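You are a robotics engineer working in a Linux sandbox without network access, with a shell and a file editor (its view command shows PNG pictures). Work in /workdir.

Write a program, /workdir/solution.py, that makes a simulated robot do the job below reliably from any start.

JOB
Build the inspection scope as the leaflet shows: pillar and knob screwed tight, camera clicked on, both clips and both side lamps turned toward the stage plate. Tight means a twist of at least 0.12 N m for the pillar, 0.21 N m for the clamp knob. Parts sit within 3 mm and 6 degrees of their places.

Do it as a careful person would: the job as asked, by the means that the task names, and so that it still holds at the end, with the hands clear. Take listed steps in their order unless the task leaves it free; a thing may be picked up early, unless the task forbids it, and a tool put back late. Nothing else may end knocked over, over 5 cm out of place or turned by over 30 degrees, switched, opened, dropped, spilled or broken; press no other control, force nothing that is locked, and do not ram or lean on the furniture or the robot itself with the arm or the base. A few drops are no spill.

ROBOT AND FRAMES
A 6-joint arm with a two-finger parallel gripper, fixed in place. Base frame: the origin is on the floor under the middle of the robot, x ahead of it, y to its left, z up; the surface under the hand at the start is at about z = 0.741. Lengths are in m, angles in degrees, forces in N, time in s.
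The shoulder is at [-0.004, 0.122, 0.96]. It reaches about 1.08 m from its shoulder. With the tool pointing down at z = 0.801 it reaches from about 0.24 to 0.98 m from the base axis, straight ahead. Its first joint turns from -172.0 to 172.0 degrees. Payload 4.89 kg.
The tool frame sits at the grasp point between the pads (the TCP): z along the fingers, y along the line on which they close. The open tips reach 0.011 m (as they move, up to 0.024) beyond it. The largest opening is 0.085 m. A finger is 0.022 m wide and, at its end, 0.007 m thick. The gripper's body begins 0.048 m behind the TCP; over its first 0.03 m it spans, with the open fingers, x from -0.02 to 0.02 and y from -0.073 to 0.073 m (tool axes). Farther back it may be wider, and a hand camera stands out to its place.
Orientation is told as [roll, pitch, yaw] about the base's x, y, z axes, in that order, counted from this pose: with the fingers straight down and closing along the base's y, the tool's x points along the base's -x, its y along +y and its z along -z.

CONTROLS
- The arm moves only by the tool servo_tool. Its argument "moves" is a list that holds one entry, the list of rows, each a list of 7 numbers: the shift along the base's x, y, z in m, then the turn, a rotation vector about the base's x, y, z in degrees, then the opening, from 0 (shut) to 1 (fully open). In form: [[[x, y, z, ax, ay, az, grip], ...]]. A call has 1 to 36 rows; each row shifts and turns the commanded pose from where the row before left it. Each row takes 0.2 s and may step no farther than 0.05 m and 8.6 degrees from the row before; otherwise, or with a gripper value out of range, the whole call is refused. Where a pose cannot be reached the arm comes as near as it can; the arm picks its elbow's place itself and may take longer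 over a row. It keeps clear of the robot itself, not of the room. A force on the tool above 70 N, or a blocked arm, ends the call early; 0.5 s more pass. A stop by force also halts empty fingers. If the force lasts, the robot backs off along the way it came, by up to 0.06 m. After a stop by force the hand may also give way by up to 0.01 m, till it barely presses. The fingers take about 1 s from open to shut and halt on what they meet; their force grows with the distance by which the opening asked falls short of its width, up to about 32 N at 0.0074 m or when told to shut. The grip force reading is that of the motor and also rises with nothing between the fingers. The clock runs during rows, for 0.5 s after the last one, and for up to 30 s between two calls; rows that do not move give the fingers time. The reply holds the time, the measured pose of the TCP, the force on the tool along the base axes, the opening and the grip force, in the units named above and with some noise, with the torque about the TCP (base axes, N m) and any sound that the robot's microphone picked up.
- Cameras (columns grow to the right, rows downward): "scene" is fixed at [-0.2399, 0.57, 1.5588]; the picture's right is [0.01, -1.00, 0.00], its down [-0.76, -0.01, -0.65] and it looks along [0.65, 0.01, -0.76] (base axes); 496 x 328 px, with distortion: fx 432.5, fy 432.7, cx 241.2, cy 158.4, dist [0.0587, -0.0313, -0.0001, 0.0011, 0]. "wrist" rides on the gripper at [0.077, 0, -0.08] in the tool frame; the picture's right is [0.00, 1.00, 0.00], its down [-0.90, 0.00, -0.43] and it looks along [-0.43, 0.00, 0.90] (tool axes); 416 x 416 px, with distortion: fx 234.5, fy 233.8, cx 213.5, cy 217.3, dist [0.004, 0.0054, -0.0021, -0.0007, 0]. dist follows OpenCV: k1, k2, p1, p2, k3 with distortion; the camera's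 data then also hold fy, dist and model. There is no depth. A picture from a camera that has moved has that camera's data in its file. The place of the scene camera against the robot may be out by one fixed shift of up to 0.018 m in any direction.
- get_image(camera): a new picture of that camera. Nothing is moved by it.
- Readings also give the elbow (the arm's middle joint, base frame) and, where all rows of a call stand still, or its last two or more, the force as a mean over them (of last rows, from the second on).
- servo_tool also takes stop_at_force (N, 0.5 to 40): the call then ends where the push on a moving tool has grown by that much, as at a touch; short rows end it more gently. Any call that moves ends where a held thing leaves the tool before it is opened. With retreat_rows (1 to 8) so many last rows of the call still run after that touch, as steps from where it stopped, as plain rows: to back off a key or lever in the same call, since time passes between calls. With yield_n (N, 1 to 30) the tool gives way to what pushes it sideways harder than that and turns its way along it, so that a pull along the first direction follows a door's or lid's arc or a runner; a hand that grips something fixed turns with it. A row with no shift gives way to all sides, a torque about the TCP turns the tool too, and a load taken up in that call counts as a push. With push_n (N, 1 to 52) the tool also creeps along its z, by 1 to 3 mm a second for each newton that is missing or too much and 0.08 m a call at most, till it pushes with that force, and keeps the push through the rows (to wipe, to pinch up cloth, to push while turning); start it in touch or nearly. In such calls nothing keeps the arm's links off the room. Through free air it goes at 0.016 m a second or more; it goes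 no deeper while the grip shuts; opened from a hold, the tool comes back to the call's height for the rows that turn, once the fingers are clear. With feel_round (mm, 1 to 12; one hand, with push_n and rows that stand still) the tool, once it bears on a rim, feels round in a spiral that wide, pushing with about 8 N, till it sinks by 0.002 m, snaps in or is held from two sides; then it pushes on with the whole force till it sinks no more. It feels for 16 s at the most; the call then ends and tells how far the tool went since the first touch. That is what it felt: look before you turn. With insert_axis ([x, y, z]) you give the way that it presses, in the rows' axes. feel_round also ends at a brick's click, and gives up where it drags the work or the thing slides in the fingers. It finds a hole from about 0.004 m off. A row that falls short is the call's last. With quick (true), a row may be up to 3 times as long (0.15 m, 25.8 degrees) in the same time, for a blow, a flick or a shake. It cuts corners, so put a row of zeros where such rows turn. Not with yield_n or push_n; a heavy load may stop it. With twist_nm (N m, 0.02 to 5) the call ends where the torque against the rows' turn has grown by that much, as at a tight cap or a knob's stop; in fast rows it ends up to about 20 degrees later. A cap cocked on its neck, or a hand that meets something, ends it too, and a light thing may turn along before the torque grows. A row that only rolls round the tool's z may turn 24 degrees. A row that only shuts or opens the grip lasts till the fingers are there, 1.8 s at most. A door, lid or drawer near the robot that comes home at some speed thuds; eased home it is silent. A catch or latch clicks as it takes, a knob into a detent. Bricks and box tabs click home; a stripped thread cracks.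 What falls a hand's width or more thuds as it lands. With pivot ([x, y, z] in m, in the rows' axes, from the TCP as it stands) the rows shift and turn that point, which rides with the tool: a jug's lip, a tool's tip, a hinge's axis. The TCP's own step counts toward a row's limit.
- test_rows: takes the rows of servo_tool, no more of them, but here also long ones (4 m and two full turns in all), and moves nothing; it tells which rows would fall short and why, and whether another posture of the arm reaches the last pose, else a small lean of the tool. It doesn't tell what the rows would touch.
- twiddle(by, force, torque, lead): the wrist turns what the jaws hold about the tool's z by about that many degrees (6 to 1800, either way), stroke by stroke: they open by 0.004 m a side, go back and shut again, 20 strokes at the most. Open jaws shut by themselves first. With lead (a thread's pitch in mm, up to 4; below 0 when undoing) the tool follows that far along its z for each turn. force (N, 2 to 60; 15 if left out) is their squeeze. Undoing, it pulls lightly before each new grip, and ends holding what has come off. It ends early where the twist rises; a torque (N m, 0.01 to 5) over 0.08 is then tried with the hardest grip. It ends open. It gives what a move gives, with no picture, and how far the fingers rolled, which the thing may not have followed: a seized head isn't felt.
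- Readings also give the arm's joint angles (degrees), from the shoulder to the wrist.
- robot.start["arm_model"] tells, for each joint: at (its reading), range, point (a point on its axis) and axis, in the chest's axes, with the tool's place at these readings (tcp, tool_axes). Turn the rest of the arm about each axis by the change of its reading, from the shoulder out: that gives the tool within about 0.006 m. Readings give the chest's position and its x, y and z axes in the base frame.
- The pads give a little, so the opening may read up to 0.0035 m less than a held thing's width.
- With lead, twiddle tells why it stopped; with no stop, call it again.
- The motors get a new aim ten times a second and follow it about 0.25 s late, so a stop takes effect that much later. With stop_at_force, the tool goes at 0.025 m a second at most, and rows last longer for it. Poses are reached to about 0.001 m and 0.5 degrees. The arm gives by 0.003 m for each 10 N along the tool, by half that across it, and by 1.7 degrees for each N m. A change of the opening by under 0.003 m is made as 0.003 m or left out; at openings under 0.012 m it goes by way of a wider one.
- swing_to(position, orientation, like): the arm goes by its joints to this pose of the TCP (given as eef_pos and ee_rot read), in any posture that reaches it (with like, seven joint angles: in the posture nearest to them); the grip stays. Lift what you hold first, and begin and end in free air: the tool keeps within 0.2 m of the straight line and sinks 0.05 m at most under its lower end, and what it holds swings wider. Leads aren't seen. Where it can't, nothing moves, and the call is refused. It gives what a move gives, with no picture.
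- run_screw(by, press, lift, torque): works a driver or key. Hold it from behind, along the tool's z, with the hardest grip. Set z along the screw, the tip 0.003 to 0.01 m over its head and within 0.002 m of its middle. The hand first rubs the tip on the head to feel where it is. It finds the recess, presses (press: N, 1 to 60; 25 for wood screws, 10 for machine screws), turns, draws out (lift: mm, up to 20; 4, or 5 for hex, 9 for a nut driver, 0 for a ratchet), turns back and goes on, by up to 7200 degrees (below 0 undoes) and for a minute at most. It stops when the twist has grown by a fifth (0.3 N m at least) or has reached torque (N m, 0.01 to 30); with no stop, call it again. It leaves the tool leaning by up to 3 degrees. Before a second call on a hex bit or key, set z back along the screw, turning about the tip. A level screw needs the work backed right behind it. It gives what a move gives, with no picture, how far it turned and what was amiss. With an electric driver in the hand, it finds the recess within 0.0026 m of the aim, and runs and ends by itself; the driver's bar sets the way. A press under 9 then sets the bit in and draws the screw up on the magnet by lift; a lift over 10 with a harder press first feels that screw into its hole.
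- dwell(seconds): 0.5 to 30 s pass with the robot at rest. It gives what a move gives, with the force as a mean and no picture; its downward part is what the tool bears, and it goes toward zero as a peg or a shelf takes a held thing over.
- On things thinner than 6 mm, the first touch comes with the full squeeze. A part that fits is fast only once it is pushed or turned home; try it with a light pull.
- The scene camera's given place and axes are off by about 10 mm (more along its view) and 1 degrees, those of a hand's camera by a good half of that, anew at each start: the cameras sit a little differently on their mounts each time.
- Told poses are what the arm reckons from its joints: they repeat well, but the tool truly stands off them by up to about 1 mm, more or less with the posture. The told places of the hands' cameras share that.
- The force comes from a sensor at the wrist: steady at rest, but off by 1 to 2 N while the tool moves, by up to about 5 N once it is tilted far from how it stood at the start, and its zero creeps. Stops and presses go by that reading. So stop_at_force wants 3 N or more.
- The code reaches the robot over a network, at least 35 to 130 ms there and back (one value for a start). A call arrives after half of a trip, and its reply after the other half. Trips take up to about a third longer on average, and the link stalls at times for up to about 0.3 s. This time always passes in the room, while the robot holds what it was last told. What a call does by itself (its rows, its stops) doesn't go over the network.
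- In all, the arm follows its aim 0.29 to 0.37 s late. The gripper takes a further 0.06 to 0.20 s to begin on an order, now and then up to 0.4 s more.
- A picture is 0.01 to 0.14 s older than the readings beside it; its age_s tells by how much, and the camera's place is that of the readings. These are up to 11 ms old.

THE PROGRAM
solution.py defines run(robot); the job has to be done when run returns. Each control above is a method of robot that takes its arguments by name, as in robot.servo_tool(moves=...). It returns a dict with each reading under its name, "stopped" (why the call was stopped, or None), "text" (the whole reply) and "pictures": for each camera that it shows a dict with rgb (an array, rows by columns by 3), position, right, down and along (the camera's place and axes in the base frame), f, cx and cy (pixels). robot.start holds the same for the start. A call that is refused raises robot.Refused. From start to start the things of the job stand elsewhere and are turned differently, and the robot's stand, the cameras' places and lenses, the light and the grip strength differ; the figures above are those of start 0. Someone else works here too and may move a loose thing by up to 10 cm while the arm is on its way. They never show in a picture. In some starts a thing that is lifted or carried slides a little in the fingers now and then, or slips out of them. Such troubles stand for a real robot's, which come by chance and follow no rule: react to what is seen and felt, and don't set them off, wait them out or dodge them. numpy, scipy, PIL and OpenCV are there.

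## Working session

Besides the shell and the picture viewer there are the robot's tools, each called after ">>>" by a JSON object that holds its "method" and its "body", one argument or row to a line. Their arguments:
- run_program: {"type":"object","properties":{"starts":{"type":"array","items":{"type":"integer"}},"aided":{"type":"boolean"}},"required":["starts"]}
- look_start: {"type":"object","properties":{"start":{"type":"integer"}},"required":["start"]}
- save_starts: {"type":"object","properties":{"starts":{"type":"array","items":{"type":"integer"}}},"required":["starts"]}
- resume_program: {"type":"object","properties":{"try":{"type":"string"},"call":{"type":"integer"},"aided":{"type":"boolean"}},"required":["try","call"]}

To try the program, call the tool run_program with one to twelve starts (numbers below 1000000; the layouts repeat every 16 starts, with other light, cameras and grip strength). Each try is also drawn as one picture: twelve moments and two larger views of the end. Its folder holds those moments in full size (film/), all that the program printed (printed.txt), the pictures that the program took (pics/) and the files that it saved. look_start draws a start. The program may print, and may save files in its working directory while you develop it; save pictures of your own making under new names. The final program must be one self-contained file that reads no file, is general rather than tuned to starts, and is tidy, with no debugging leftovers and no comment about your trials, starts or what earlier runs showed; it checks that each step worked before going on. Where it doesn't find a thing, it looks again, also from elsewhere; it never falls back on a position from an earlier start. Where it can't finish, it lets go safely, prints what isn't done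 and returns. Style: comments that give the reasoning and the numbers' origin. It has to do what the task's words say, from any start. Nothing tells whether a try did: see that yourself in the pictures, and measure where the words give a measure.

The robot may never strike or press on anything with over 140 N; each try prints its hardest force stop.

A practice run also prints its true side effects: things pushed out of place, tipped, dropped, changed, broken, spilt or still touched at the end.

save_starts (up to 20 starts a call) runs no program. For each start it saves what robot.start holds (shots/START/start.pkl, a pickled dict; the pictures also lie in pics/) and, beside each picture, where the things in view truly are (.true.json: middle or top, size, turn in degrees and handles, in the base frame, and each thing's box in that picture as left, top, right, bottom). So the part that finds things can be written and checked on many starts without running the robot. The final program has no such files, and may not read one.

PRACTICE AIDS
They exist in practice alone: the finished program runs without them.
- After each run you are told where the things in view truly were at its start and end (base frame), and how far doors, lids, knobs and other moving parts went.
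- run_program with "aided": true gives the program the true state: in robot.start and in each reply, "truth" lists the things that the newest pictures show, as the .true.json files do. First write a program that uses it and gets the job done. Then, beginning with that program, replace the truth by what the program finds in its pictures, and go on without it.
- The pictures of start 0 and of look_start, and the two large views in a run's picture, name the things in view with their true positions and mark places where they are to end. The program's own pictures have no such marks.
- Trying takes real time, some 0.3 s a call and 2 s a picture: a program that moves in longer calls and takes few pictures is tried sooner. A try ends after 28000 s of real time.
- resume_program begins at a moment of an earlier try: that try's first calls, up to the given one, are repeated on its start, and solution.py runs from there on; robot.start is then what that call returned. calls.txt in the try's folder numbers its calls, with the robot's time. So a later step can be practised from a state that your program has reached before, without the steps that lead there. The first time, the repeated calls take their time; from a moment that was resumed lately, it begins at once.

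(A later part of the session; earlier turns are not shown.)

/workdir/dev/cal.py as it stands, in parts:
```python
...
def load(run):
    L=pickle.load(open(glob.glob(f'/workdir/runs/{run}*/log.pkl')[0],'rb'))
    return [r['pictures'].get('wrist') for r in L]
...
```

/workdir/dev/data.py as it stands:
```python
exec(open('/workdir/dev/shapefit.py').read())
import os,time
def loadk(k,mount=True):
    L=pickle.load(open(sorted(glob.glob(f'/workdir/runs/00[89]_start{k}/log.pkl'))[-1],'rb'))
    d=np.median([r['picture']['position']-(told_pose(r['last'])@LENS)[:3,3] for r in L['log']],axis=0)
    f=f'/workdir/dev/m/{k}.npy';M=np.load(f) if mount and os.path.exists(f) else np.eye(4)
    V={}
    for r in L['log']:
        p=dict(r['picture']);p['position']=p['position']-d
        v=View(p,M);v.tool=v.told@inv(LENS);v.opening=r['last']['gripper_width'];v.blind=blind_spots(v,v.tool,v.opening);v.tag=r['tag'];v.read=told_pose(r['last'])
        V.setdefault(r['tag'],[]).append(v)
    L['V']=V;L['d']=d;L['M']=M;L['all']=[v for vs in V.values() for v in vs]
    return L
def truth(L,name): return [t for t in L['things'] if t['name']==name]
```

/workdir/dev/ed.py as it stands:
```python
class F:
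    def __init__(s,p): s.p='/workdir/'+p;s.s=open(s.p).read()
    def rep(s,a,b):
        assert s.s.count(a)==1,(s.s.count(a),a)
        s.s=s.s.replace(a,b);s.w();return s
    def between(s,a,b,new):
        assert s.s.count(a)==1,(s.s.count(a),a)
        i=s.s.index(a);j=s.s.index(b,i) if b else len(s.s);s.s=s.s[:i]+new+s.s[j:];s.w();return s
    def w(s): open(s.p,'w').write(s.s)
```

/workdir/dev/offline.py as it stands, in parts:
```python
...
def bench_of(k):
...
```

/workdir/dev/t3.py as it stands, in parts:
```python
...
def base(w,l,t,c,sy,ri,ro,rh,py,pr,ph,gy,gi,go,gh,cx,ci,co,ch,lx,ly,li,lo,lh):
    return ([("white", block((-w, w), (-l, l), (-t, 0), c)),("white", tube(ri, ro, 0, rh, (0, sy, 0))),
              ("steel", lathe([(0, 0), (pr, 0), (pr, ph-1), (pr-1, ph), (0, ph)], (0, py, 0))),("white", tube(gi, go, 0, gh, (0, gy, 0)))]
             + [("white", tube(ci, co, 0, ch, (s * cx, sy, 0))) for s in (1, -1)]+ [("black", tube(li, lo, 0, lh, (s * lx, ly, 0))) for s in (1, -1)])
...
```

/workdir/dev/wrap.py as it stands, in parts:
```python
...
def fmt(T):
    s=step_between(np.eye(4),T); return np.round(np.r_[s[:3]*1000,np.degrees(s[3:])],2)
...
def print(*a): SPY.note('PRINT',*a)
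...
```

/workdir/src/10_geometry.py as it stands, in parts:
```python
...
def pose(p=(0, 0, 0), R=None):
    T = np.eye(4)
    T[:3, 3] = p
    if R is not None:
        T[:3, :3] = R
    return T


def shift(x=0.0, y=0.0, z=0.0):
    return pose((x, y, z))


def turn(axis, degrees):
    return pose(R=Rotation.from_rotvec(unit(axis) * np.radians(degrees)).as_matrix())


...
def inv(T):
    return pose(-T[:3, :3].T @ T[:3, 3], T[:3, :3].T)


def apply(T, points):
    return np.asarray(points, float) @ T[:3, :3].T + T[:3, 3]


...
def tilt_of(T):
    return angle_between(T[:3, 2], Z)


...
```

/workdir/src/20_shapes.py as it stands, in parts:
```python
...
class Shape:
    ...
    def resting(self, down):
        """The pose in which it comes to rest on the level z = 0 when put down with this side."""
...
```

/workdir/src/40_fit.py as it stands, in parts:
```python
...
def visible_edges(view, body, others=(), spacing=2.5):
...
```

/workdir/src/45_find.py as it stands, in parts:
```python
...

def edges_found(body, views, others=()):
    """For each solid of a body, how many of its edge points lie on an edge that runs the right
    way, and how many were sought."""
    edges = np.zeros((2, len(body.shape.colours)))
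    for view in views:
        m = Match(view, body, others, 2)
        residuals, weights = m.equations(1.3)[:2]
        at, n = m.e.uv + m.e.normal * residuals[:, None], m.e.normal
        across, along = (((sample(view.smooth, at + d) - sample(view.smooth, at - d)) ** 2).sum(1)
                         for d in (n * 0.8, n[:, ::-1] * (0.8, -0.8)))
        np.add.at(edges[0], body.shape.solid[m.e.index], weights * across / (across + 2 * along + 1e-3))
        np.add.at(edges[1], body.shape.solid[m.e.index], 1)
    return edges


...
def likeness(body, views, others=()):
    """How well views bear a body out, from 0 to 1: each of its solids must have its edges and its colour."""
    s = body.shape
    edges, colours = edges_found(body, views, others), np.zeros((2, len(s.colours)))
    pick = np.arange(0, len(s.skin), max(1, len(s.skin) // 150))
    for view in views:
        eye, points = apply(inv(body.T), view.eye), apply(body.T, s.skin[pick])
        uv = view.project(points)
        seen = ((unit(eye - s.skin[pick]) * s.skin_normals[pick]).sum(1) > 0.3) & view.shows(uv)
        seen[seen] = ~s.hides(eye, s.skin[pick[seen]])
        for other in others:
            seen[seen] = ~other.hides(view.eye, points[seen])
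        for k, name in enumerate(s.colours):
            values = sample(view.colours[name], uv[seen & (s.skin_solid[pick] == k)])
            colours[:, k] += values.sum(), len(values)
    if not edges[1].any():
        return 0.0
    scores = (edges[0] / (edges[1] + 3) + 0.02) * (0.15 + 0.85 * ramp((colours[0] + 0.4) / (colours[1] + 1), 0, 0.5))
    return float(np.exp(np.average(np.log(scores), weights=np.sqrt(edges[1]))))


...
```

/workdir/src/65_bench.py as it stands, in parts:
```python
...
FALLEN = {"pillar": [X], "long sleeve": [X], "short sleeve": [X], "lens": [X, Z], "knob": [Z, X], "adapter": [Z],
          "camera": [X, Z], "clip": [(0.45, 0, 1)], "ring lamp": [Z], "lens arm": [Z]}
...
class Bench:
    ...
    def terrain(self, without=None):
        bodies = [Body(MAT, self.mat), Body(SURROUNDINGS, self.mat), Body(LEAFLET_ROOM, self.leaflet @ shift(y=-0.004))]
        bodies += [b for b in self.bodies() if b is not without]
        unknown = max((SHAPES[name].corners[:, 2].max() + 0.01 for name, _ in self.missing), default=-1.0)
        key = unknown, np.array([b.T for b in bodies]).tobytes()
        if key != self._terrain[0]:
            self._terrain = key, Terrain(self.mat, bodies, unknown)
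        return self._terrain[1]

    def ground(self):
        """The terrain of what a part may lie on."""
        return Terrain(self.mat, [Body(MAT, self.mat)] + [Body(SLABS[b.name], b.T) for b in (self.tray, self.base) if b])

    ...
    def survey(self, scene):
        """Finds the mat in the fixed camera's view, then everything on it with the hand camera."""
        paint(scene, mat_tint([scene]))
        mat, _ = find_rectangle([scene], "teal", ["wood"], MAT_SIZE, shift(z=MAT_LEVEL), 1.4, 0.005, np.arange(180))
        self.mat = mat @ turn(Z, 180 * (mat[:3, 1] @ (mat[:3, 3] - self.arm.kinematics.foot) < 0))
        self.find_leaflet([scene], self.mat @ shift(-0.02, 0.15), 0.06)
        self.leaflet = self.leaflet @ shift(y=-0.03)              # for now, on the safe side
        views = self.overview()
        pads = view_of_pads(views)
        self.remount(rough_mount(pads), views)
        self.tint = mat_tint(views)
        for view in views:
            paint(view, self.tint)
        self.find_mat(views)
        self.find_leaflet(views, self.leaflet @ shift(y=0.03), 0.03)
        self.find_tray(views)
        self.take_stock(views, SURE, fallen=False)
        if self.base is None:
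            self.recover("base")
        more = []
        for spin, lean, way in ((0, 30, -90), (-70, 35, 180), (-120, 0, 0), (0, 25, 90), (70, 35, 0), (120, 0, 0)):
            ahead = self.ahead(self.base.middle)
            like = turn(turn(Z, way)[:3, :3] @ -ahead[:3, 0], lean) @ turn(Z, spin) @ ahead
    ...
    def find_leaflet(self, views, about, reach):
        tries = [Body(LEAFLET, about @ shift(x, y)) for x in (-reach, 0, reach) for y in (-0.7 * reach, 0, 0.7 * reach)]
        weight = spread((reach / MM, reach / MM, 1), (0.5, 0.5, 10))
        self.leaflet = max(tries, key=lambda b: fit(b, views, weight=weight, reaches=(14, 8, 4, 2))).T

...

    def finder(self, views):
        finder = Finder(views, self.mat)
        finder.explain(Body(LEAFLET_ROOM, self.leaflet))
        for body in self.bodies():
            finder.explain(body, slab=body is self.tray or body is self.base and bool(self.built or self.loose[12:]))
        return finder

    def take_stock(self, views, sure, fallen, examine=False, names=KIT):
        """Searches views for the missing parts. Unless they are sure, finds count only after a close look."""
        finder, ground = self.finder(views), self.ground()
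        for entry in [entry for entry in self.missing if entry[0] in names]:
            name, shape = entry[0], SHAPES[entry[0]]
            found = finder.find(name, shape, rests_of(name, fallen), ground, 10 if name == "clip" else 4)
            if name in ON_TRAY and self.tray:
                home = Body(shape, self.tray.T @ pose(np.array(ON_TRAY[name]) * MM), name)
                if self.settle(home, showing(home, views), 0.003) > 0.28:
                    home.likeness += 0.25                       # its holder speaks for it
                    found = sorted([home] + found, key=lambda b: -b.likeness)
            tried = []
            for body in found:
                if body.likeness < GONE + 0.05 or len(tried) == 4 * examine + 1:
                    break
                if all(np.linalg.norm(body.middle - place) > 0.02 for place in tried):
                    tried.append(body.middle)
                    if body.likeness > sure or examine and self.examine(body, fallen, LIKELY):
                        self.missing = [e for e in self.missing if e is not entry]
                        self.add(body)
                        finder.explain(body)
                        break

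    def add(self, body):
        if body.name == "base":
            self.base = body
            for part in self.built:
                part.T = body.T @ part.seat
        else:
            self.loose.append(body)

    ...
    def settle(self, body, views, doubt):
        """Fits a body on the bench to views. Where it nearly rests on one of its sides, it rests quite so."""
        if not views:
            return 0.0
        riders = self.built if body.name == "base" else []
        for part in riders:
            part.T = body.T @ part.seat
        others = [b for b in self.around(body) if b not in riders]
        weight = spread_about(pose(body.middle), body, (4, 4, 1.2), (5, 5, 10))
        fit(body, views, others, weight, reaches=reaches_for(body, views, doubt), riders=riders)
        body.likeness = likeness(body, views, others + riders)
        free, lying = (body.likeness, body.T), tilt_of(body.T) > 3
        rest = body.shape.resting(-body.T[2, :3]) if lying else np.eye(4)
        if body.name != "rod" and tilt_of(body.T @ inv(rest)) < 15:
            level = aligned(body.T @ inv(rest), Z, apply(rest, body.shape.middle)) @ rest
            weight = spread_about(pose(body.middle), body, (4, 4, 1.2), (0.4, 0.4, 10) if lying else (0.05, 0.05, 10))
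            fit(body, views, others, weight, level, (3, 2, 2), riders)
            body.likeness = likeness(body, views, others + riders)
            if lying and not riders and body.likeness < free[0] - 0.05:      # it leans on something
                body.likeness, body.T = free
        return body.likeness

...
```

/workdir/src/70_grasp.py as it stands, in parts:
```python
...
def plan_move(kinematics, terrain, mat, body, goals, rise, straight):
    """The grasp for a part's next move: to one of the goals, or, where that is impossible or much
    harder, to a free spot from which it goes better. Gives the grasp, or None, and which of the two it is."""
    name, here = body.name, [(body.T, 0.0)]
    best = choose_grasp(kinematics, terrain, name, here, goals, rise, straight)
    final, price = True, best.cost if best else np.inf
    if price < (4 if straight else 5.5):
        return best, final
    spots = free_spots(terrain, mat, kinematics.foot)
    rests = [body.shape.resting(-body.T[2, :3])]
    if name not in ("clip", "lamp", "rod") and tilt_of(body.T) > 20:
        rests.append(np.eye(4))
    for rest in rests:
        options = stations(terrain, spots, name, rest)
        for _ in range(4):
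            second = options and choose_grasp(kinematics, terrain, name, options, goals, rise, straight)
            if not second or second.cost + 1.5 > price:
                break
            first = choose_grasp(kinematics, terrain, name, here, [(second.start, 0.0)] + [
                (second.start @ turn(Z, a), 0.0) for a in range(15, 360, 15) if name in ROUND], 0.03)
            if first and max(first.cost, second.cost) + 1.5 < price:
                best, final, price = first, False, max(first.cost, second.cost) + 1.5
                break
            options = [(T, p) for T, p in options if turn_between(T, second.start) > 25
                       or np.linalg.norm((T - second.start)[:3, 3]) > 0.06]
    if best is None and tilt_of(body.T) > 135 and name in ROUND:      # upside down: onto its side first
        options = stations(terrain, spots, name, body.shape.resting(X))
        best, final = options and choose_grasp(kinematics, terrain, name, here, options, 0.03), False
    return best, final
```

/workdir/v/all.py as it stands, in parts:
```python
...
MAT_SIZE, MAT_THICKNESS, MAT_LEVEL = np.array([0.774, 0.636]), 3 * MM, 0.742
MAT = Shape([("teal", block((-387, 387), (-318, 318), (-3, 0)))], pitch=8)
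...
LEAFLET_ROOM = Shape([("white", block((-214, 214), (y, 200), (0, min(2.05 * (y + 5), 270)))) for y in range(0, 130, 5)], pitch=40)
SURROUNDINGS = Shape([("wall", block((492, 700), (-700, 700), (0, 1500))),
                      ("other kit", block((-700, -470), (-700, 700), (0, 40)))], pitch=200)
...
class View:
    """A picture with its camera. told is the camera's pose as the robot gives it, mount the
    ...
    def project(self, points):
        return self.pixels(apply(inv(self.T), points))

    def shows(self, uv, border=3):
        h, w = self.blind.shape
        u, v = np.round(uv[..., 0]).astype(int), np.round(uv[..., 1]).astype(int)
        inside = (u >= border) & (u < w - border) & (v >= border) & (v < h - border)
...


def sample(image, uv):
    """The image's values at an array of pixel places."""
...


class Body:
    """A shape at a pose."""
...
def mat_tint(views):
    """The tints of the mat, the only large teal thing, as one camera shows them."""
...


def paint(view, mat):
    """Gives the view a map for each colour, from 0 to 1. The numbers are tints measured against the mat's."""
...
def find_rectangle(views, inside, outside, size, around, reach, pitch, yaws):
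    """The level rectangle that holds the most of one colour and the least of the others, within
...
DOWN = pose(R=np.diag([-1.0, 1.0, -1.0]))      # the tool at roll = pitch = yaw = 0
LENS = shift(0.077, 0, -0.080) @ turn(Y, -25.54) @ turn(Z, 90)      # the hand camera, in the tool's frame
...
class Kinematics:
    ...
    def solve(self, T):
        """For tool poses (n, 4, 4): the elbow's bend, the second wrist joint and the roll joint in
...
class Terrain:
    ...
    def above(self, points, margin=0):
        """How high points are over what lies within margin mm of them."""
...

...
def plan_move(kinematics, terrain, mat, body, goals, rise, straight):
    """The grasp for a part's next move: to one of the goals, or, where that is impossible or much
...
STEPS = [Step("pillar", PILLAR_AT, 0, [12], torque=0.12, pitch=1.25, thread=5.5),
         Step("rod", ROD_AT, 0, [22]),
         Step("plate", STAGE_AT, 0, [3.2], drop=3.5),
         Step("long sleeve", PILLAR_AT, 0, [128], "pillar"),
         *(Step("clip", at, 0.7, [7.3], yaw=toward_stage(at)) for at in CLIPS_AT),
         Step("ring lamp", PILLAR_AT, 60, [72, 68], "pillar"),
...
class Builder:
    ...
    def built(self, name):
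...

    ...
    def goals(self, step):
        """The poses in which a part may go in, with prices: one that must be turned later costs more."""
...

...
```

```bash
cd /workdir && grep -o "the forearm.*" runs/022_start1/log.txt; sed -n '/^class Kinematics/,/^def hand_boxes\|^@functools/p' src/50_arm.py | head -100; python - <<'E'
import cv2,numpy as np,glob
a=cv2.imread(sorted(glob.glob('runs/022_start1/film/*'))[-1]);print(a.shape,[f.split('/')[-1] for f in sorted(glob.glob('runs/022_start1/film/*'))])
E
```

```text
the forearm leant on something, up to 45 N hardest press of base, trunk or arm so far: 42 N stops so far: 1
class Kinematics:
    """The arm's inverse kinematics, in the posture that it starts in (elbow up, wrist down).
    The lengths are taken from the start's arm_model."""

    def __init__(self, start):
        m = start["arm_model"]
        p, axis = np.array(m["point"]), np.array(m["axis"])
        self.foot = np.array(start["chest position"]) + p[0]
        left = axis[1]

        def across(v):
            return np.linalg.norm(v - left * (v @ left))

        self.upper, self.fore = across(p[3] - p[1]), across(p[4] - p[3])
        self.side = (p[5] - p[0]) @ left
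        self.knuckle = abs((p[6] - p[5]) @ axis[5])
        self.hand = (np.array(m["tcp"]) - p[5]) @ np.array(m["tool_axes"][2])

    def solve(self, T):
        """For tool poses (n, 4, 4): the elbow's bend, the second wrist joint and the roll joint in
        degrees (the bend is 0 out of reach), and points along the links with their radii."""
        tool = T[:, :3, 2]
        wrist = T[:, :3, 3] - self.hand * tool
        w = wrist - self.foot
        q1 = np.arctan2(w[:, 1], w[:, 0]) - np.arcsin(self.side / np.maximum(np.hypot(w[:, 0], w[:, 1]), 0.14))
        out = np.c_[np.cos(q1), np.sin(q1), 0 * q1]
        left = np.cross(Z, out)
        ahead = unit(np.cross(tool, left))
        second = wrist - self.knuckle * ahead
        u, z = ((second - self.foot) * out).sum(1), second[:, 2] - self.foot[2]
        bend = np.arccos(np.clip((u * u + z * z - self.upper ** 2 - self.fore ** 2)
                                 / (2 * self.upper * self.fore), -1, 1))
        q2 = np.arctan2(u, z) - np.arctan2(self.fore * np.sin(bend), self.upper + self.fore * np.cos(bend))
        elbow = self.foot + self.upper * (np.sin(q2)[:, None] * out + np.cos(q2)[:, None] * Z)
        first = second - self.side * left
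        roll = np.arctan2((T[:, :3, 1] * ahead).sum(1), -(T[:, :3, 0] * ahead).sum(1))
        swing = np.arccos(np.clip((tool * left).sum(1), -1, 1))
        # Housings as strings of balls; their lengths and radii are those seen in the pictures.
        links = ((elbow - 0.02 * left, elbow + 0.16 * left, 0.062, 4), (elbow, first, 0.044, 11),
                 (first - 0.012 * left, second, 0.046, 6), (second - 0.025 * ahead, wrist, 0.046, 5),
                 (wrist - 0.025 * tool, wrist + (self.hand - 0.138) * tool, 0.043, 7))
        balls = np.concatenate([np.linspace(a, b, n, axis=1) for a, b, _, n in links], 1)
        radii = np.concatenate([np.full(n, r) for _, _, r, n in links])
        return np.degrees(bend), np.degrees(swing), np.degrees(roll), balls, radii

    def coordinates(self, T):
        """A pose as azimuth, radius, height, lean (two numbers) and spin. Going straight in these
        goes round the robot, and the spin is counted so that the roll joint never has to wrap."""
        x, y, _ = T[:3, 3] - self.foot
        azimuth = np.arctan2(y, x)
        local = turn(Z, -np.degrees(azimuth)) @ T
        upright = aligned(local, -Z)
        lean = Rotation.from_matrix(local[:3, :3] @ upright[:3, :3].T).as_rotvec()
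        roll = self.solve(T[None])[2][0]
        spin = wrap(yaw_of(upright @ DOWN) + roll) - roll
        return np.array([azimuth, np.hypot(x, y), T[2, 3], lean[0], lean[1], np.radians(spin)])

    def poses(self, c):
        about = Rotation.from_rotvec
        R = about(c[:, :1] * Z) * about(np.c_[c[:, 3:5], 0 * c[:, 0]]) * about(c[:, 5:] * Z)
        p = np.c_[self.foot[:2] + c[:, 1:2] * np.c_[np.cos(c[:, 0]), np.sin(c[:, 0])], c[:, 2]]
        return poses_of(p, R.as_matrix() @ DOWN[:3, :3])

    def strain(self, T, terrain):
        """0 for easy poses, more near the arm's limits, and infinite where it can't go or where a
        link would touch the room, the hand camera or the fingers."""
        bend, swing, roll, balls, radii = self.solve(T)
        gap = terrain.link_gap(balls)
        hand = spread_out(T, np.array([LENS[:3, 3], (0, 0.05, -0.06), (0, -0.05, -0.06), (0, 0, 0)]))
        own = (np.linalg.norm(hand[:, :, None] - balls[:, None, :20], axis=3) - radii[:20]).min((1, 2))
        sideways = np.abs(swing - 90)
        possible = (bend > 14) & (bend < 150) & (sideways < 66) & (np.abs(roll) < 170) & (gap > 0) & (own > 0.045)
        near = (np.maximum(35 - bend, 0) / 15 + np.maximum(sideways - 45, 0) / 15
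                + np.maximum(np.abs(roll) - 155, 0) / 15 + np.maximum(0.02 - gap, 0) / 0.02)
        return np.where(possible, near, np.inf)
(400, 640, 3) ['00_0s.png', '01_0s.png', '02_7s.png', '03_7s.png', '04_14s.png', '05_14s.png', '06_20s.png', '07_20s.png', '08_26s.png', '09_26s.png', '10_28s.png', '11_28s.png']
```

View /workdir/runs/022_start1/film.png

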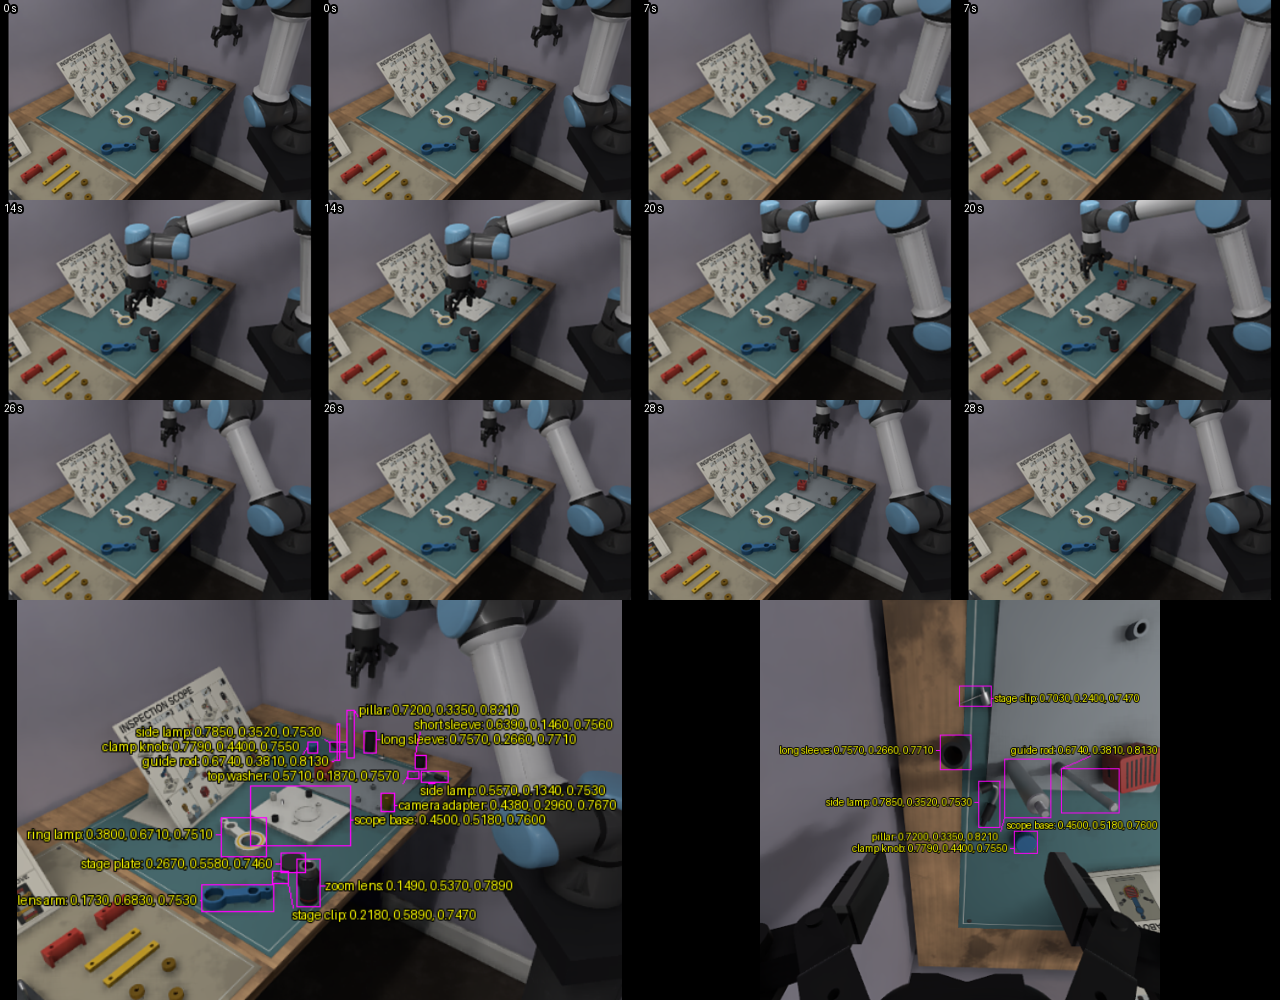

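```bash
cd /workdir && cat > dev/t23.py <<'E'
exec(open('/workdir/dev/offline.py').read())
import json
np.set_printoptions(precision=3,suppress=True,linewidth=200)
B=bench_of(1);K=B.arm.kinematics
st=pickle.load(open('/workdir/shots/1/start.pkl','rb'))
scene=View(st['pictures']['scene']);paint(scene,mat_tint([scene]))
mat,_=find_rectangle([scene],"teal",["wood"],MAT_SIZE,shift(z=MAT_LEVEL),1.4,0.005,np.arange(180))
mat=mat@turn(Z,180*(mat[:3,1]@(mat[:3,3]-K.foot)<0));print('scene mat err',fmt(inv(B.mat)@mat))
for n in (2,16):
    j=json.load(open(f'/workdir/runs/022_start1/pics/{n:03d}_wrist.json'))
    T=pose(j['position'],np.c_[j['right'],j['down'],j['along']])@inv(LENS)
    if n==16: T[:3,3]=(.7638,.2916,.9691)
    b,r=K.solve(T[None])[3:];p=apply(inv(B.mat),b[0]);e=p[:,0]+r
    print(n,T[:3,3],'lean',round(tilt_of(T@DOWN)),'max x',[(int(i),round(e[i],3)) for i in np.argsort(-e)[:4]])
for k in range(16):
    L=loadk(k);Bk=bench_of(k);st=L['start'];scene=View(st['pictures']['scene']);paint(scene,mat_tint([scene]))
    mat,_=find_rectangle([scene],"teal",["wood"],MAT_SIZE,shift(z=MAT_LEVEL),1.4,0.005,np.arange(180));mat=mat@turn(Z,180*(mat[:3,1]@(mat[:3,3]-K.foot)<0))
    # where the wood ends to the right
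    xs=np.arange(.39,.56,.002);ends=[]
    for v in L['V']['survey']:
        for y in(-.25,-.15,-.05,.05,.15):
            P=apply(Bk.mat,np.c_[xs,0*xs+y,0*xs-.003]);uv=v.project(P)
            if v.shows(uv).all() and apply(inv(Bk.mat),v.eye)[0]>.2:
                c=sample(v.rgb.astype(np.float32),uv);rb=(c[:,0]-c[:,2])/(c.sum(1)+1);ok=rb>(rb[10:25].mean()+rb[-8:].mean())/2
                ends.append(xs[np.nonzero(ok)[0].max()])
    print(k,'err',fmt(inv(Bk.mat)@mat)[[0,1,5]],'wood ends',np.round(np.percentile(ends,[20,50,80]),3) if ends else None,'foot',apply(inv(Bk.mat),Bk.arm.kinematics.foot)[:2])
E
timeout 500 python dev/t23.py 2>&1 | grep -v missing
```

```text
scene mat err [ 24. -10.   0.   0.   0.   1.]
2 [0.618 0.085 0.986] lean 1 max x [(15, np.float64(0.482)), (14, np.float64(0.472)), (25, np.float64(0.464)), (32, np.float64(0.464))]
Traceback (most recent call last):
  File "/workdir/dev/t23.py", line 10, in <module>
    j=json.load(open(f'/workdir/runs/022_start1/pics/{n:03d}_wrist.json'))
                ~~~~^^^^^^^^^^^^^^^^^^^^^^^^^^^^^^^^^^^^^^^^^^^^^^^^^^^^^
FileNotFoundError: [Errno 2] No such file or directory: '/workdir/runs/022_start1/pics/016_wrist.json'
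```

```bash
cd /workdir && ls runs/022_start1/pics | grep json | tr '\n' ' '; sed -i "s/for n in (2,16):/for n,f in zip((2,16),[sorted(glob.glob('\/workdir\/runs\/022_start1\/pics\/*wrist.json'))[i] for i in (1,-1)]):/; s/open(f'\/workdir\/runs\/022_start1\/pics\/{n:03d}_wrist.json')/open(f)/; s/round(e\[i\],3)/float(round(e[i],3))/" dev/t23.py; timeout 500 python dev/t23.py 2>&1 | grep -v missing
```

```text
000_scene.json 000_wrist.json 002_wrist.json 005_wrist.json 007_wrist.json 010_wrist.json 012_wrist.json 015_wrist.json 017_wrist.json 020_wrist.json scene mat err [ 24. -10.   0.   0.   0.   1.]
2 [0.618 0.085 0.986] lean 1 max x [(15, 0.482), (14, 0.472), (25, 0.464), (32, 0.464)]
16 [0.764 0.292 0.969] lean 0 max x [(15, 0.496), (14, 0.484), (16, 0.471), (13, 0.463)]
0 err [ 2. 20.  0.] wood ends [0.476 0.476 0.476] foot [ 0.189 -0.878]
1 err [ 24. -10.   1.] wood ends [0.476 0.478 0.478] foot [ 0.09  -0.727]
2 err [ 4. -6.  1.] wood ends [0.478 0.478 0.478] foot [ 0.142 -0.877]
3 err [  8. -13.   0.] wood ends [0.478 0.478 0.51 ] foot [ 0.04  -0.826]
4 err [-30.87 -17.96   2.  ] wood ends [0.478 0.478 0.478] foot [ 0.141 -0.827]
5 err [-2. -5.  0.] wood ends [0.477 0.478 0.478] foot [ 0.19  -0.778]
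6 err [18. 17.  0.] wood ends [0.478 0.478 0.478] foot [ 0.04  -0.826]
7 err [ 20.96 -19.3   -1.  ] wood ends [0.476 0.478 0.478] foot [-0.003 -0.759]
8 err [-42.  16.   0.] wood ends [0.476 0.476 0.476] foot [ 0.14  -0.876]
9 err [-0.93 36.31  2.  ] wood ends [0.478 0.479 0.48 ] foot [ 0.041 -0.777]
10 err [18. 11.  0.] wood ends [0.478 0.478 0.479] foot [ 0.19  -0.877]
11 err [ -0.09 -27.    -1.  ] wood ends [0.475 0.476 0.477] foot [ 0.188 -0.777]
12 err [-6. -5.  0.] wood ends [0.478 0.478 0.478] foot [ 0.091 -0.878]
13 err [-7.    9.91  1.  ] wood ends [0.477 0.478 0.478] foot [ 0.141 -0.826]
14 err [-1.91 -5.    1.  ] wood ends [0.478 0.478 0.478] foot [ 0.091 -0.827]
15 err [15.84 -2.01  1.  ] wood ends [0.476 0.476 0.477] foot [ 0.238 -0.827]
```

```bash
cd /workdir && cat dev/fake.py; python - <<'E'
exec(open('/workdir/dev/ed.py').read())
f=F('src/65_bench.py')
f.rep("""        bodies = [Body(MAT, self.mat), Body(SURROUNDINGS, self.mat), Body(LEAFLET_ROOM, self.leaflet @ shift(y=-0.004))]
""","""        bodies = [Body(MAT, self.mat)]
        for x, y in ((-0.045, -0.04), (0.045, -0.04)) if self.tint is None else ((-0.002, -0.004),):      # the fixed camera's error
            bodies += [Body(SURROUNDINGS, self.mat @ shift(x, y)), Body(LEAFLET_ROOM, self.leaflet @ shift(x, y))]
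""")
f.rep("""        self.leaflet = self.leaflet @ shift(y=-0.03)              # for now, on the safe side
""","")
f.rep("self.find_leaflet(views, self.leaflet @ shift(y=0.03), 0.03)","self.find_leaflet(views, self.leaflet, 0.03)")
import cv2,numpy as np,glob
ims=[cv2.imread(f'runs/022_start12/o_{n:04d}.png') for n in (210,220)]
p=sorted(glob.glob('runs/022_start12/pics/*wrist.png'));import re
ims+=[cv2.resize(cv2.imread(f),(320,320)) for f in p if 205<=int(f.split('/')[-1][:3])<=232][-6:-4]
cv2.imwrite('v/a.png',np.hstack(ims))
E
```

```text
import pickle,json,sys,time
exec(open('/workdir/solution.py').read())
class Fake:
    def __init__(s,k):
        s.start=pickle.load(open(f'/workdir/shots/{k}/start.pkl','rb'));s.T=told_pose(s.start);s.g=1;s.t=0
        s.truth=json.load(open(f'/workdir/shots/{k}/pics/000_scene.true.json'))['things']
    def servo_tool(s,moves,**k):
        assert len(moves[0])<=36
        for r in moves[0]:
            assert np.linalg.norm(r[:3])<=0.05 and np.linalg.norm(r[3:6])<=8.6,r
            s.T=pose(s.T[:3,3]+r[:3],Rotation.from_rotvec(r[3:6],degrees=True).as_matrix()@s.T[:3,:3]);s.g=r[6];s.t+=0.2
        s.t+=.6
        return {'stopped':None,'time_s':s.t,'hardest press of base, trunk or arm so far':0,'eef_pos':s.T[:3,3],'ee_rot':Rotation.from_matrix((s.T@DOWN)[:3,:3]).as_euler('xyz',degrees=True),'gripper_width':s.g*FULL}
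    def get_image(s,camera):
        C=s.T@LENS;p=dict(s.start['pictures']['wrist'],position=C[:3,3],right=C[:3,0],down=C[:3,1],along=C[:3,2])
        return dict(pictures=dict(wrist=p),truth=s.truth)
for k in map(int,sys.argv[1:]):
    t=time.time();run(Fake(k));print(k,time.time()-t)
```

View /workdir/v/a.png

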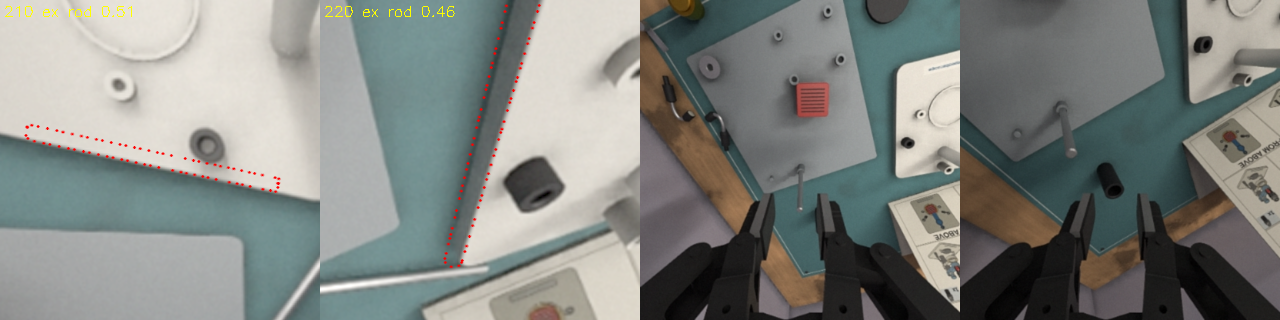

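```bash
cd /workdir && sed -n '/^class View/,/^def fit(/p' src/40_fit.py | grep -v '^$' | head -120; sed -n '/^class Finder/,/^def find_rectangle\|^def front_first/p' src/45_find.py | grep -v '^$' | head -90
```

```text
class View:
    """A picture with its camera. told is the camera's pose as the robot gives it, mount the
    correction to that, and blind the pixels that the fingers cover."""
    def __init__(self, picture, mount=None, blind=None):
        axes = np.array([picture["right"], picture["down"], picture["along"]], float).T
        self.told = pose(picture["position"], Rotation.from_matrix(axes).as_matrix())
        self.T = self.told if mount is None else self.told @ mount
        self.rgb = np.asarray(picture["rgb"], np.uint8)
        self.focal = np.array([picture["f"], picture.get("fy", picture["f"])], float)
        self.centre = np.array([picture["cx"], picture["cy"]], float) - 0.5      # counted from pixel middles
        self.dist = np.array(picture.get("dist", np.zeros(5)), float)
        self.smooth = cv2.GaussianBlur(self.rgb.astype(np.float32), (0, 0), 0.6)
        self.blind = np.zeros(self.rgb.shape[:2], bool) if blind is None else blind
    @property
    def eye(self):
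        return self.T[:3, 3]
    def ridges(self):
        """For eight directions, how clearly an edge runs across that direction near each pixel."""
        level = self.smooth.mean(2, keepdims=True) + 25
        gx, gy = (cv2.Sobel(self.smooth, -1, k, 1 - k) / 8 / level for k in (1, 0))
        power = np.array([((gx * np.cos(a) + gy * np.sin(a)) ** 2).sum(2) for a in np.arange(8) * np.pi / 8])
        maps = power / (power + 3 * np.roll(power, 4, 0) + 0.05 ** 2) * ~self.blind
        return np.array([cv2.GaussianBlur(m, (0, 0), 1.1) for m in maps.astype(np.float32)])
    def pixels(self, c):
        """Pixels of points given in the camera's frame."""
        depth = np.maximum(c[..., 2], 1e-3)
        x, y = np.clip(c[..., 0] / depth, -1.8, 1.8), np.clip(c[..., 1] / depth, -1.8, 1.8)
        k1, k2, p1, p2, k3 = self.dist
        r = np.minimum(x * x + y * y, 2.2)
        g = 1 + r * (k1 + r * (k2 + r * k3))
        return np.stack([x * g + 2 * p1 * x * y + p2 * (r + 2 * x * x),
                         y * g + 2 * p2 * x * y + p1 * (r + 2 * y * y)], -1) * self.focal + self.centre
    def project(self, points):
        return self.pixels(apply(inv(self.T), points))
    def shows(self, uv, border=3):
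        h, w = self.blind.shape
        u, v = np.round(uv[..., 0]).astype(int), np.round(uv[..., 1]).astype(int)
        inside = (u >= border) & (u < w - border) & (v >= border) & (v < h - border)
        return inside & ~self.blind[np.clip(v, 0, h - 1), np.clip(u, 0, w - 1)]
def sample(image, uv):
    """The image's values at an array of pixel places."""
    flat = uv.reshape(-1, 2).astype(np.float32)
    padded = np.r_[flat, np.zeros((-len(flat) % 512 + 512, 2), np.float32)].reshape(-1, 512, 2)
    values = cv2.remap(image, padded, None, cv2.INTER_LINEAR, borderMode=cv2.BORDER_REPLICATE)
    return values.reshape((-1,) + image.shape[2:])[:len(flat)].reshape(uv.shape[:-1] + image.shape[2:])
class Body:
    """A shape at a pose."""
    def __init__(self, shape, T, name=""):
        self.shape, self.T, self.name = shape, T, name
        self.likeness, self.doubted, self.views = 0.0, False, []
    @property
    def middle(self):
        return apply(self.T, self.shape.middle)
    def hides(self, eye, points):
        back = inv(self.T)
        return self.shape.hides(apply(back, eye), apply(back, points))
class Edges:
    """The edge points of a body that a view shows: index into the shape, pixel, normal in the
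    picture (outward on the outline), and whether the point is on an outline."""
    def __init__(self, index, uv, normal, outline):
        self.index, self.uv, self.normal, self.outline = index, uv, normal, outline
def visible_edges(view, body, others=(), spacing=2.5):
    s, C = body.shape, inv(view.T) @ body.T
    eye = inv(C)[:3, 3]
    sight = eye - s.points
    front1, front2 = (sight * s.n1).sum(1) > 0, (sight * s.n2).sum(1) > 0
    i = np.nonzero((front1 != front2) | (s.sharp & front1 & front2))[0]
    c = apply(C, s.points[i])
    uv = view.pixels(c)
    along = view.pixels(c + s.tangents[i] @ C[:3, :3].T * 0.1 * MM) - uv
    size = np.linalg.norm(along, axis=1) * s.lengths[i] / (0.1 * MM)
    keep = (s.lottery[i] < size / spacing) & view.shows(uv) & (c[:, 2] > 0.02)
    keep[keep] = ~s.hides(eye, s.points[i[keep]])
    for other in others:
        keep[keep] = ~other.hides(view.eye, apply(body.T, s.points[i[keep]]))
    i, c, uv, along = i[keep], c[keep], uv[keep], unit(along[keep])
    normal = np.c_[along[:, 1], -along[:, 0]]
    outward = view.pixels(c + (s.n1[i] + s.n2[i]) @ C[:3, :3].T * 0.1 * MM) - uv
    normal *= np.where((normal * outward).sum(1) < 0, -1.0, 1.0)[:, None]
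    return Edges(i, uv, normal, (front1 != front2)[i])
def steps_across(view, e, reach):
    """Looks along each edge point's normal. Gives the offsets (pixels) and contrasts of the
    three strongest steps of colour within reach."""
    t = np.arange(-reach - 1.0, reach + 1.01, 0.5)
    line = e.uv[:, None] + e.normal[:, None] * t[None, :, None]
    side = e.normal[:, None, ::-1] * (0.8, -0.8)
    profile = (sample(view.smooth, line + side) + sample(view.smooth, line - side)) / 2
    slope = np.linalg.norm(profile[:, 2:] - profile[:, :-2], axis=2)
    level = profile[:, 1:-1].mean(2)
    left, mid, right = slope[:, :-2], slope[:, 1:-1], slope[:, 2:]
    contrast = mid / (level[:, 1:-1] + 25.0) * ((mid > left) & (mid >= right)) * view.shows(line[:, 2:-2], 1)
    offset = t[2:-2] + 0.25 * np.clip((left - right) / np.minimum(left - 2 * mid + right, -1e-6), -1, 1)
    best = np.argsort(-contrast, axis=1)[:, :3]
    return np.take_along_axis(offset, best, 1), np.take_along_axis(contrast, best, 1)
class Match:
    """A body's edges in one view, with the steps of colour near them."""
    def __init__(self, view, body, others, reach):
        self.view, self.body = view, body
        self.e = visible_edges(view, body, others)
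        self.points = body.shape.points[self.e.index]
        self.offsets, contrast = steps_across(view, self.e, reach)
        self.trust = contrast ** 2 / (contrast ** 2 + 0.07 ** 2)      # grain alone gives about 0.02
    def equations(self, scale):
        """Residuals (pixels) to the likeliest step, their weights, and their derivatives by a
        small step of the body and of the camera, each in its own axes."""
        C = inv(self.view.T) @ self.body.T
        c = apply(C, self.points)
        shifted = ((self.view.pixels(c) - self.e.uv) * self.e.normal).sum(1)
        residuals = self.offsets - shifted[:, None]
        weights = self.trust / (1 + (residuals / scale) ** 2) ** 2
        k = np.arange(len(c)), weights.argmax(1)
        g = self.e.normal * self.view.focal / c[:, 2:]
        g = np.c_[g, -(g * c[:, :2]).sum(1) / c[:, 2]]
        gb = g @ C[:3, :3]
        return residuals[k], weights[k], np.c_[gb, np.cross(self.points, gb)], -np.c_[g, np.cross(c, g)]
# Neighbouring edge points share their errors, so each counts as if it were good to a pixel only.
def spread(mm, degrees):
    """The weight matrix of a belief about a pose: its spreads along and about the body's axes."""
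    return np.diag(1 / np.r_[np.ones(3) * mm * MM, np.radians(np.ones(3) * degrees)] ** 2)
class Finder:
    """Searches a stretch of the bench in a set of views. Colours, looked up at several heights, give
    the likely places of a shape in each of its resting poses; its edges then decide between them."""
    PITCH = 3 * MM
    HEIGHTS = np.array([0, 6, 12, 20, 30, 45, 65, 90, 120]) * MM
    def __init__(self, views, mat, middle=(0, -0.04), half=(0.51, 0.34)):
        self.views, self.mat = views, mat
        xs, ys = (np.arange(m - h, m + h, self.PITCH) for m, h in zip(middle, half))
        self.grid = np.stack([*np.meshgrid(xs, ys), np.zeros((len(ys), len(xs)))], -1)
        self.free = [v.shows(np.moveaxis(np.indices(v.blind.shape)[::-1], 0, -1)).astype(np.float32) for v in views]
        self.known, self.places = [], {}
    def explain(self, body, slab=False):
        """Takes a known body's pixels out of the evidence, but for a slab that things may lie on."""
        self.known.append(body)
        for view, free in zip(self.views, self.free):
            mask = silhouette(view, body, int(slab))
            free[cv2.dilate(mask, np.ones((3, 3), np.uint8)) > 0] = 0
    def evidence(self, colour, level):
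        if level not in self.places:
            c = [apply(inv(v.T) @ self.mat, self.grid + Z * self.HEIGHTS[level]) for v in self.views]
            self.places[level] = [(v.pixels(p).astype(np.float32), (p[..., 2] > 0.05) * 0.1 / (p * p).sum(-1))
                                  for v, p in zip(self.views, c)]
        total, count = 0.0, 0.25
        for view, free, (uv, weight) in zip(self.views, self.free, self.places[level]):
            total += weight * cv2.remap(view.colours[colour] * free, uv, None, cv2.INTER_LINEAR)
            count += weight * cv2.remap(free, uv, None, cv2.INTER_LINEAR)
        return (total / count).astype(np.float32)
    def template(self, shape, rest):
        """(x, y, level, colour, weight): points on the shape count for it, points just beside it against."""
        skin, normals = apply(rest, shape.skin), shape.skin_normals @ rest[:3, :3].T
        names = shape.colours[shape.skin_solid]
        upper = np.nonzero(normals[:, 2] > -0.3)[0]
        on = upper[np.linspace(0, len(upper) - 1, 36).astype(int)]
        inner = skin[on] - normals[on] * 2 * MM
        near = cKDTree(skin[:, :2])
        low, high = skin.min(0)[:2] - 0.012, skin.max(0)[:2] + 0.012
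        beside = np.stack(np.meshgrid(*(np.arange(a, b, 2 * MM) for a, b in zip(low, high))), -1).reshape(-1, 2)
        distance, nearest = near.query(beside)
        ring = np.nonzero((distance > 6 * MM) & (distance < 9 * MM))[0]
        ring = ring[np.linspace(0, len(ring) - 1, 24).astype(int)]
        tops = [skin[i, 2].max() for i in near.query_ball_point(skin[nearest[ring], :2], 4 * MM)]
        rows = [(*p, name, 1 / 36) for p, name in zip(inner, names[on])]
        rows += [(*p, z, name, -0.7 / 24) for p, z, name in zip(beside[ring], tops, names[nearest[ring]])]
        return [(x, y, int(np.abs(self.HEIGHTS - z).argmin()), name, w) for x, y, z, name, w in rows]
    def guesses(self, shape, rests, spots):
        """Poses on the mat's level at the likeliest spots, a few for each."""
        pad, maps, layers, poses = 50, {}, [], []
        rows, columns = self.grid.shape[:2]
        for rest, yaws in rests:
            template = self.template(shape, rest)
            for _, _, level, colour, _ in template:
                if (colour, level) not in maps:
                    maps[colour, level] = np.pad(self.evidence(colour, level), pad)
            for yaw in yaws:
                R, score = turn(Z, yaw), np.zeros((rows, columns), np.float32)
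                for x, y, level, colour, weight in template:
                    j, i = np.round(R[:2, :2] @ (x, y) / self.PITCH).astype(int) + pad
                    score += np.float32(weight) * maps[colour, level][i:i + rows, j:j + columns]
                layers.append(score)
                poses.append(R @ rest)
        best, found = functools.reduce(np.maximum, layers), []
        floor = max(0.06, 0.3 * best.max())
        for _ in range(spots):
            i, j = np.unravel_index(best.argmax(), best.shape)
            if best[i, j] < floor:
                break
            window = np.s_[max(i - 3, 0):i + 4, max(j - 3, 0):j + 4]
            peaks, kept = np.array([layer[window].max() for layer in layers]), []
            for k in np.argsort(-peaks):
                if peaks[k] > 0.6 * peaks.max() and len(kept) < 8 and all(turn_between(poses[k], T) > 35 for T in kept):
                    kept.append(poses[k])
                    place = self.grid[window].reshape(-1, 3)[layers[k][window].argmax()]
                    found.append(self.mat @ moved(poses[k], place))
            best[max(i - 5, 0):i + 6, max(j - 5, 0):j + 6] = 0
        return found
    def find(self, name, shape, rests, floor, spots=4):
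        """Bodies that may be this part, the likeliest first, each with its likeness.
        floor: the terrain of what it may lie on."""
        found = []
        for T in self.guesses(shape, rests, spots):
            body = Body(shape, floor.carrying(shape, T), name)
            views, others = showing(body, self.views), neighbours(body, self.known)
            if views:
                fit(body, views, others, spread_about(pose(body.middle), body, (6, 6, 1.5), (3, 3, 15)),
                    reaches=reaches_for(body, views, 0.016 if shape.radius > 0.06 else 0.006))
                body.likeness = likeness(body, views, others)
                found.append(body)
        return sorted(found, key=lambda b: -b.likeness)
def front_first(camera, views):
```

```bash
cd /workdir && python - <<'E'
exec(open('/workdir/dev/ed.py').read())
f=F('src/40_fit.py')
f.rep("""        self.blind = np.zeros(self.rgb.shape[:2], bool) if blind is None else blind
""","""        self.blind = np.zeros(self.rgb.shape[:2], bool) if blind is None else blind
        self.drawn = {}
""")
f.rep("def steps_across(view, e, reach):",'''def claimed(view, e, others):
    """Which edge points lie along an edge of one of the other bodies, and so prove nothing."""
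    taken = np.zeros(len(e.uv), bool)
    for other in others:
        key = id(other.shape), (inv(view.T) @ other.T).tobytes()
        if key not in view.drawn:
            theirs = visible_edges(view, other, spacing=1.5)
            view.drawn[key] = cKDTree(theirs.uv), np.r_[theirs.normal, [(0, 0)]]
        tree, normals = view.drawn[key]
        nearest = tree.query(e.uv, distance_upper_bound=2.5)[1]
        taken |= np.abs((normals[nearest] * e.normal).sum(1)) > 0.97
    return taken


def steps_across(view, e, reach):''')
f=F('src/45_find.py')
f.rep("""        np.add.at(edges[0], body.shape.solid[m.e.index], weights * across / (across + 2 * along + 1e-3))
        np.add.at(edges[1], body.shape.solid[m.e.index], 1)
""","""        own = ~claimed(view, m.e, rivals)
        np.add.at(edges[0], body.shape.solid[m.e.index], own * weights * across / (across + 2 * along + 1e-3))
        np.add.at(edges[1], body.shape.solid[m.e.index], own)
""")
f.rep("def edges_found(body, views, others=()):","def edges_found(body, views, others, rivals=()):")
f.rep('''way, and how many were sought."""''','''way, and how many were sought. The edges of rivals don't count."""''')
f.rep("edges, colours = edges_found(body, views, others), ","edges, colours = edges_found(body, views, others, others), ")
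f=F('src/65_bench.py')
f.rep("def finder(self, views):","def finder(self, views, fallen):")
f.rep("body is self.base and bool(self.built or self.loose[12:]))","body is self.base and fallen)")
f.rep("self.finder(views), self.ground()","self.finder(views, fallen), self.ground()")
f.rep("""if body.name != "rod" and tilt_of(body.T @ inv(rest)) < 15:""","""if tilt_of(body.T @ inv(rest)) < 15 and (body.name != "rod" or tilt_of(body.T) > 45):      # it leans in its holder""")
E
sed -n '/^class Shape/,/def resting/p' src/20_shapes.py | grep -n "pitch" | head -5
cat > dev/t24.py <<'E'
exec(open('/workdir/dev/offline.py').read())
k=int(sys.argv[1]);only=sys.argv[2:];rng=np.random.default_rng(k)
B=bench_of(k);K=B.arm.kinematics;Bd=Builder.__new__(Builder);Bd.bench=B
for st in STEPS:
    b=[b for b in B.loose if b.name==st.name][0];seat=B.base.T@st.seat;T0=b.T
    downs={"rod":[X],"adapter":[X,Z]}.get(st.name,FALLEN.get(st.name,[]))
    if st.name not in('clip','ring lamp','lens arm') and (not only or st.name in only):
      for down in downs:
        out=[];t0=time.time()
        for trial in range(3):
            ter=B.terrain(b)
            while True:
                T=pose(np.r_[(B.base.T[:2,3]+T0[:2,3])/2+rng.normal(0,.09,2),B.mat[2,3]])@turn(Z,rng.uniform(0,360))@b.shape.resting(down)
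                P=apply(T,b.shape.sparse)*(1,1,0)+Z*B.mat[2,3]
                if np.abs(ter.above(P,3)).max()<.0005: break
            b.T=T;o=[]
            for _ in range(4):
                g,final=plan_move(K,B.terrain(b),B.mat,b,Bd.goals(st),st.rims[0]+.02,bool(st.torque))
                if not g: o.append('NONE');break
                o.append('%.0f(%d/%d)'%(g.cost,tilt_of(b.T@g.T@DOWN),tilt_of(g.goal@g.T@DOWN)));b.T=g.goal
                if final: break
            else: o.append('LOOP')
            out.append('>'.join(o))
        print(k,st.name,'side' if down[0] else 'flip',' | '.join(out),'%.0fs'%(time.time()-t0),flush=True)
    B.loose.remove(b);b.T=seat;b.step=st;B.built.append(b)
E
(timeout 570 python dev/t24.py 7 > v/a.txt 2>&1 &) ; timeout 570 python dev/t24.py 12 > v/b.txt 2>&1; cat v/a.txt v/b.txt
```

```text
6:    def __init__(self, solids, fused=False, pitch=1.5):
15:            skins.append(self._skin(tri, cross, area, 1.7 * pitch, k))
23:            count = np.ceil(length / pitch).astype(int) * real
47:    def _skin(tri, cross, area, pitch, solid):
48:        n = max(8, int(area.sum() / pitch ** 2))
7 pillar side 2(0/0)>4(45/45)>0(0/0) | 1(5/5)>4(45/45)>0(0/0) | 8(7/7)>4(45/45)>0(0/0) 9s
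7 rod side 4(0/0)>14(65/24) | 4(0/0)>14(65/24) | 4(0/0)>14(65/24) 23s
7 long sleeve side 5(39/50) | 4(39/50) | 5(44/45) 1s
7 short sleeve side 4(39/50) | 3(14/0)>4(44/45) | 4(44/45) 70s
7 knob flip 8(25/65)>3(45/45)>0(0/0) | NONE | 8(25/65)>3(45/45)>0(0/0) 6s
7 knob side 0(0/0)>3(44/45)>0(0/0) | 0(5/5)>3(44/45)>0(0/0) | 7(28/65)>0(0/0) 9s
7 lens side 3(45/40) | 3(45/40) | 3(45/40) 1s
7 lens flip 4(45/49)>3(45/40) | 4(40/54)>3(45/40) | 5(45/49)>3(45/40) 15s
7 adapter side 0(0/0)>4(44/44) | 0(5/5)>4(44/44) | 2(0/0)>4(44/44) 15s
7 adapter flip 5(40/50)>4(44/44) | 9(25/65)>4(40/49) | NONE 13s
7 camera side 0(0/0)>3(44/45) | 0(0/0)>3(44/45) | 4(44/45) 3s
7 camera flip NONE | NONE | NONE 2s
12 pillar side 5(17/10)>4(45/45)>5(9/10) | 5(14/5)>4(44/45)>5(9/10) | NONE 8s
12 rod side NONE | NONE | NONE 8s
```

```bash
cd /workdir && sed -i 's/if best is None and tilt_of(body.T) > 135 and name in ROUND:      # upside down: onto its side first/if best is None and tilt_of(body.T) > 135:              # upside down: onto its side first/' src/70_grasp.py && cat > dev/t25.py <<'E'
import faulthandler;faulthandler.dump_traceback_later(60,exit=True)
exec(open('/workdir/dev/t24.py').read())
E
timeout 100 python dev/t25.py 12 "long sleeve" 2>&1 | tail -8 | cut -c1-150; timeout 100 python dev/t25.py 7 camera 2>&1 | tail -3 | cut -c1-150
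```

```text
Thread 0x00007fd720ca8780 (most recent call first):
  File "/workdir/src/10_geometry.py", line 53 in spread_out
  File "/workdir/src/55_terrain.py", line 53 in clears
  File "/workdir/src/70_grasp.py", line 91 in crowding
  File "/workdir/src/70_grasp.py", line 159 in choose_grasp
  File "/workdir/src/70_grasp.py", line 221 in plan_move
  File "<string>", line 18 in <module>
  File "/workdir/dev/t25.py", line 2 in <module>
7 camera side 3(44/45) | 3(44/45) | 3(44/45) 1s
7 camera flip 3(45/45)>3(44/45) | NONE | NONE 1s
```

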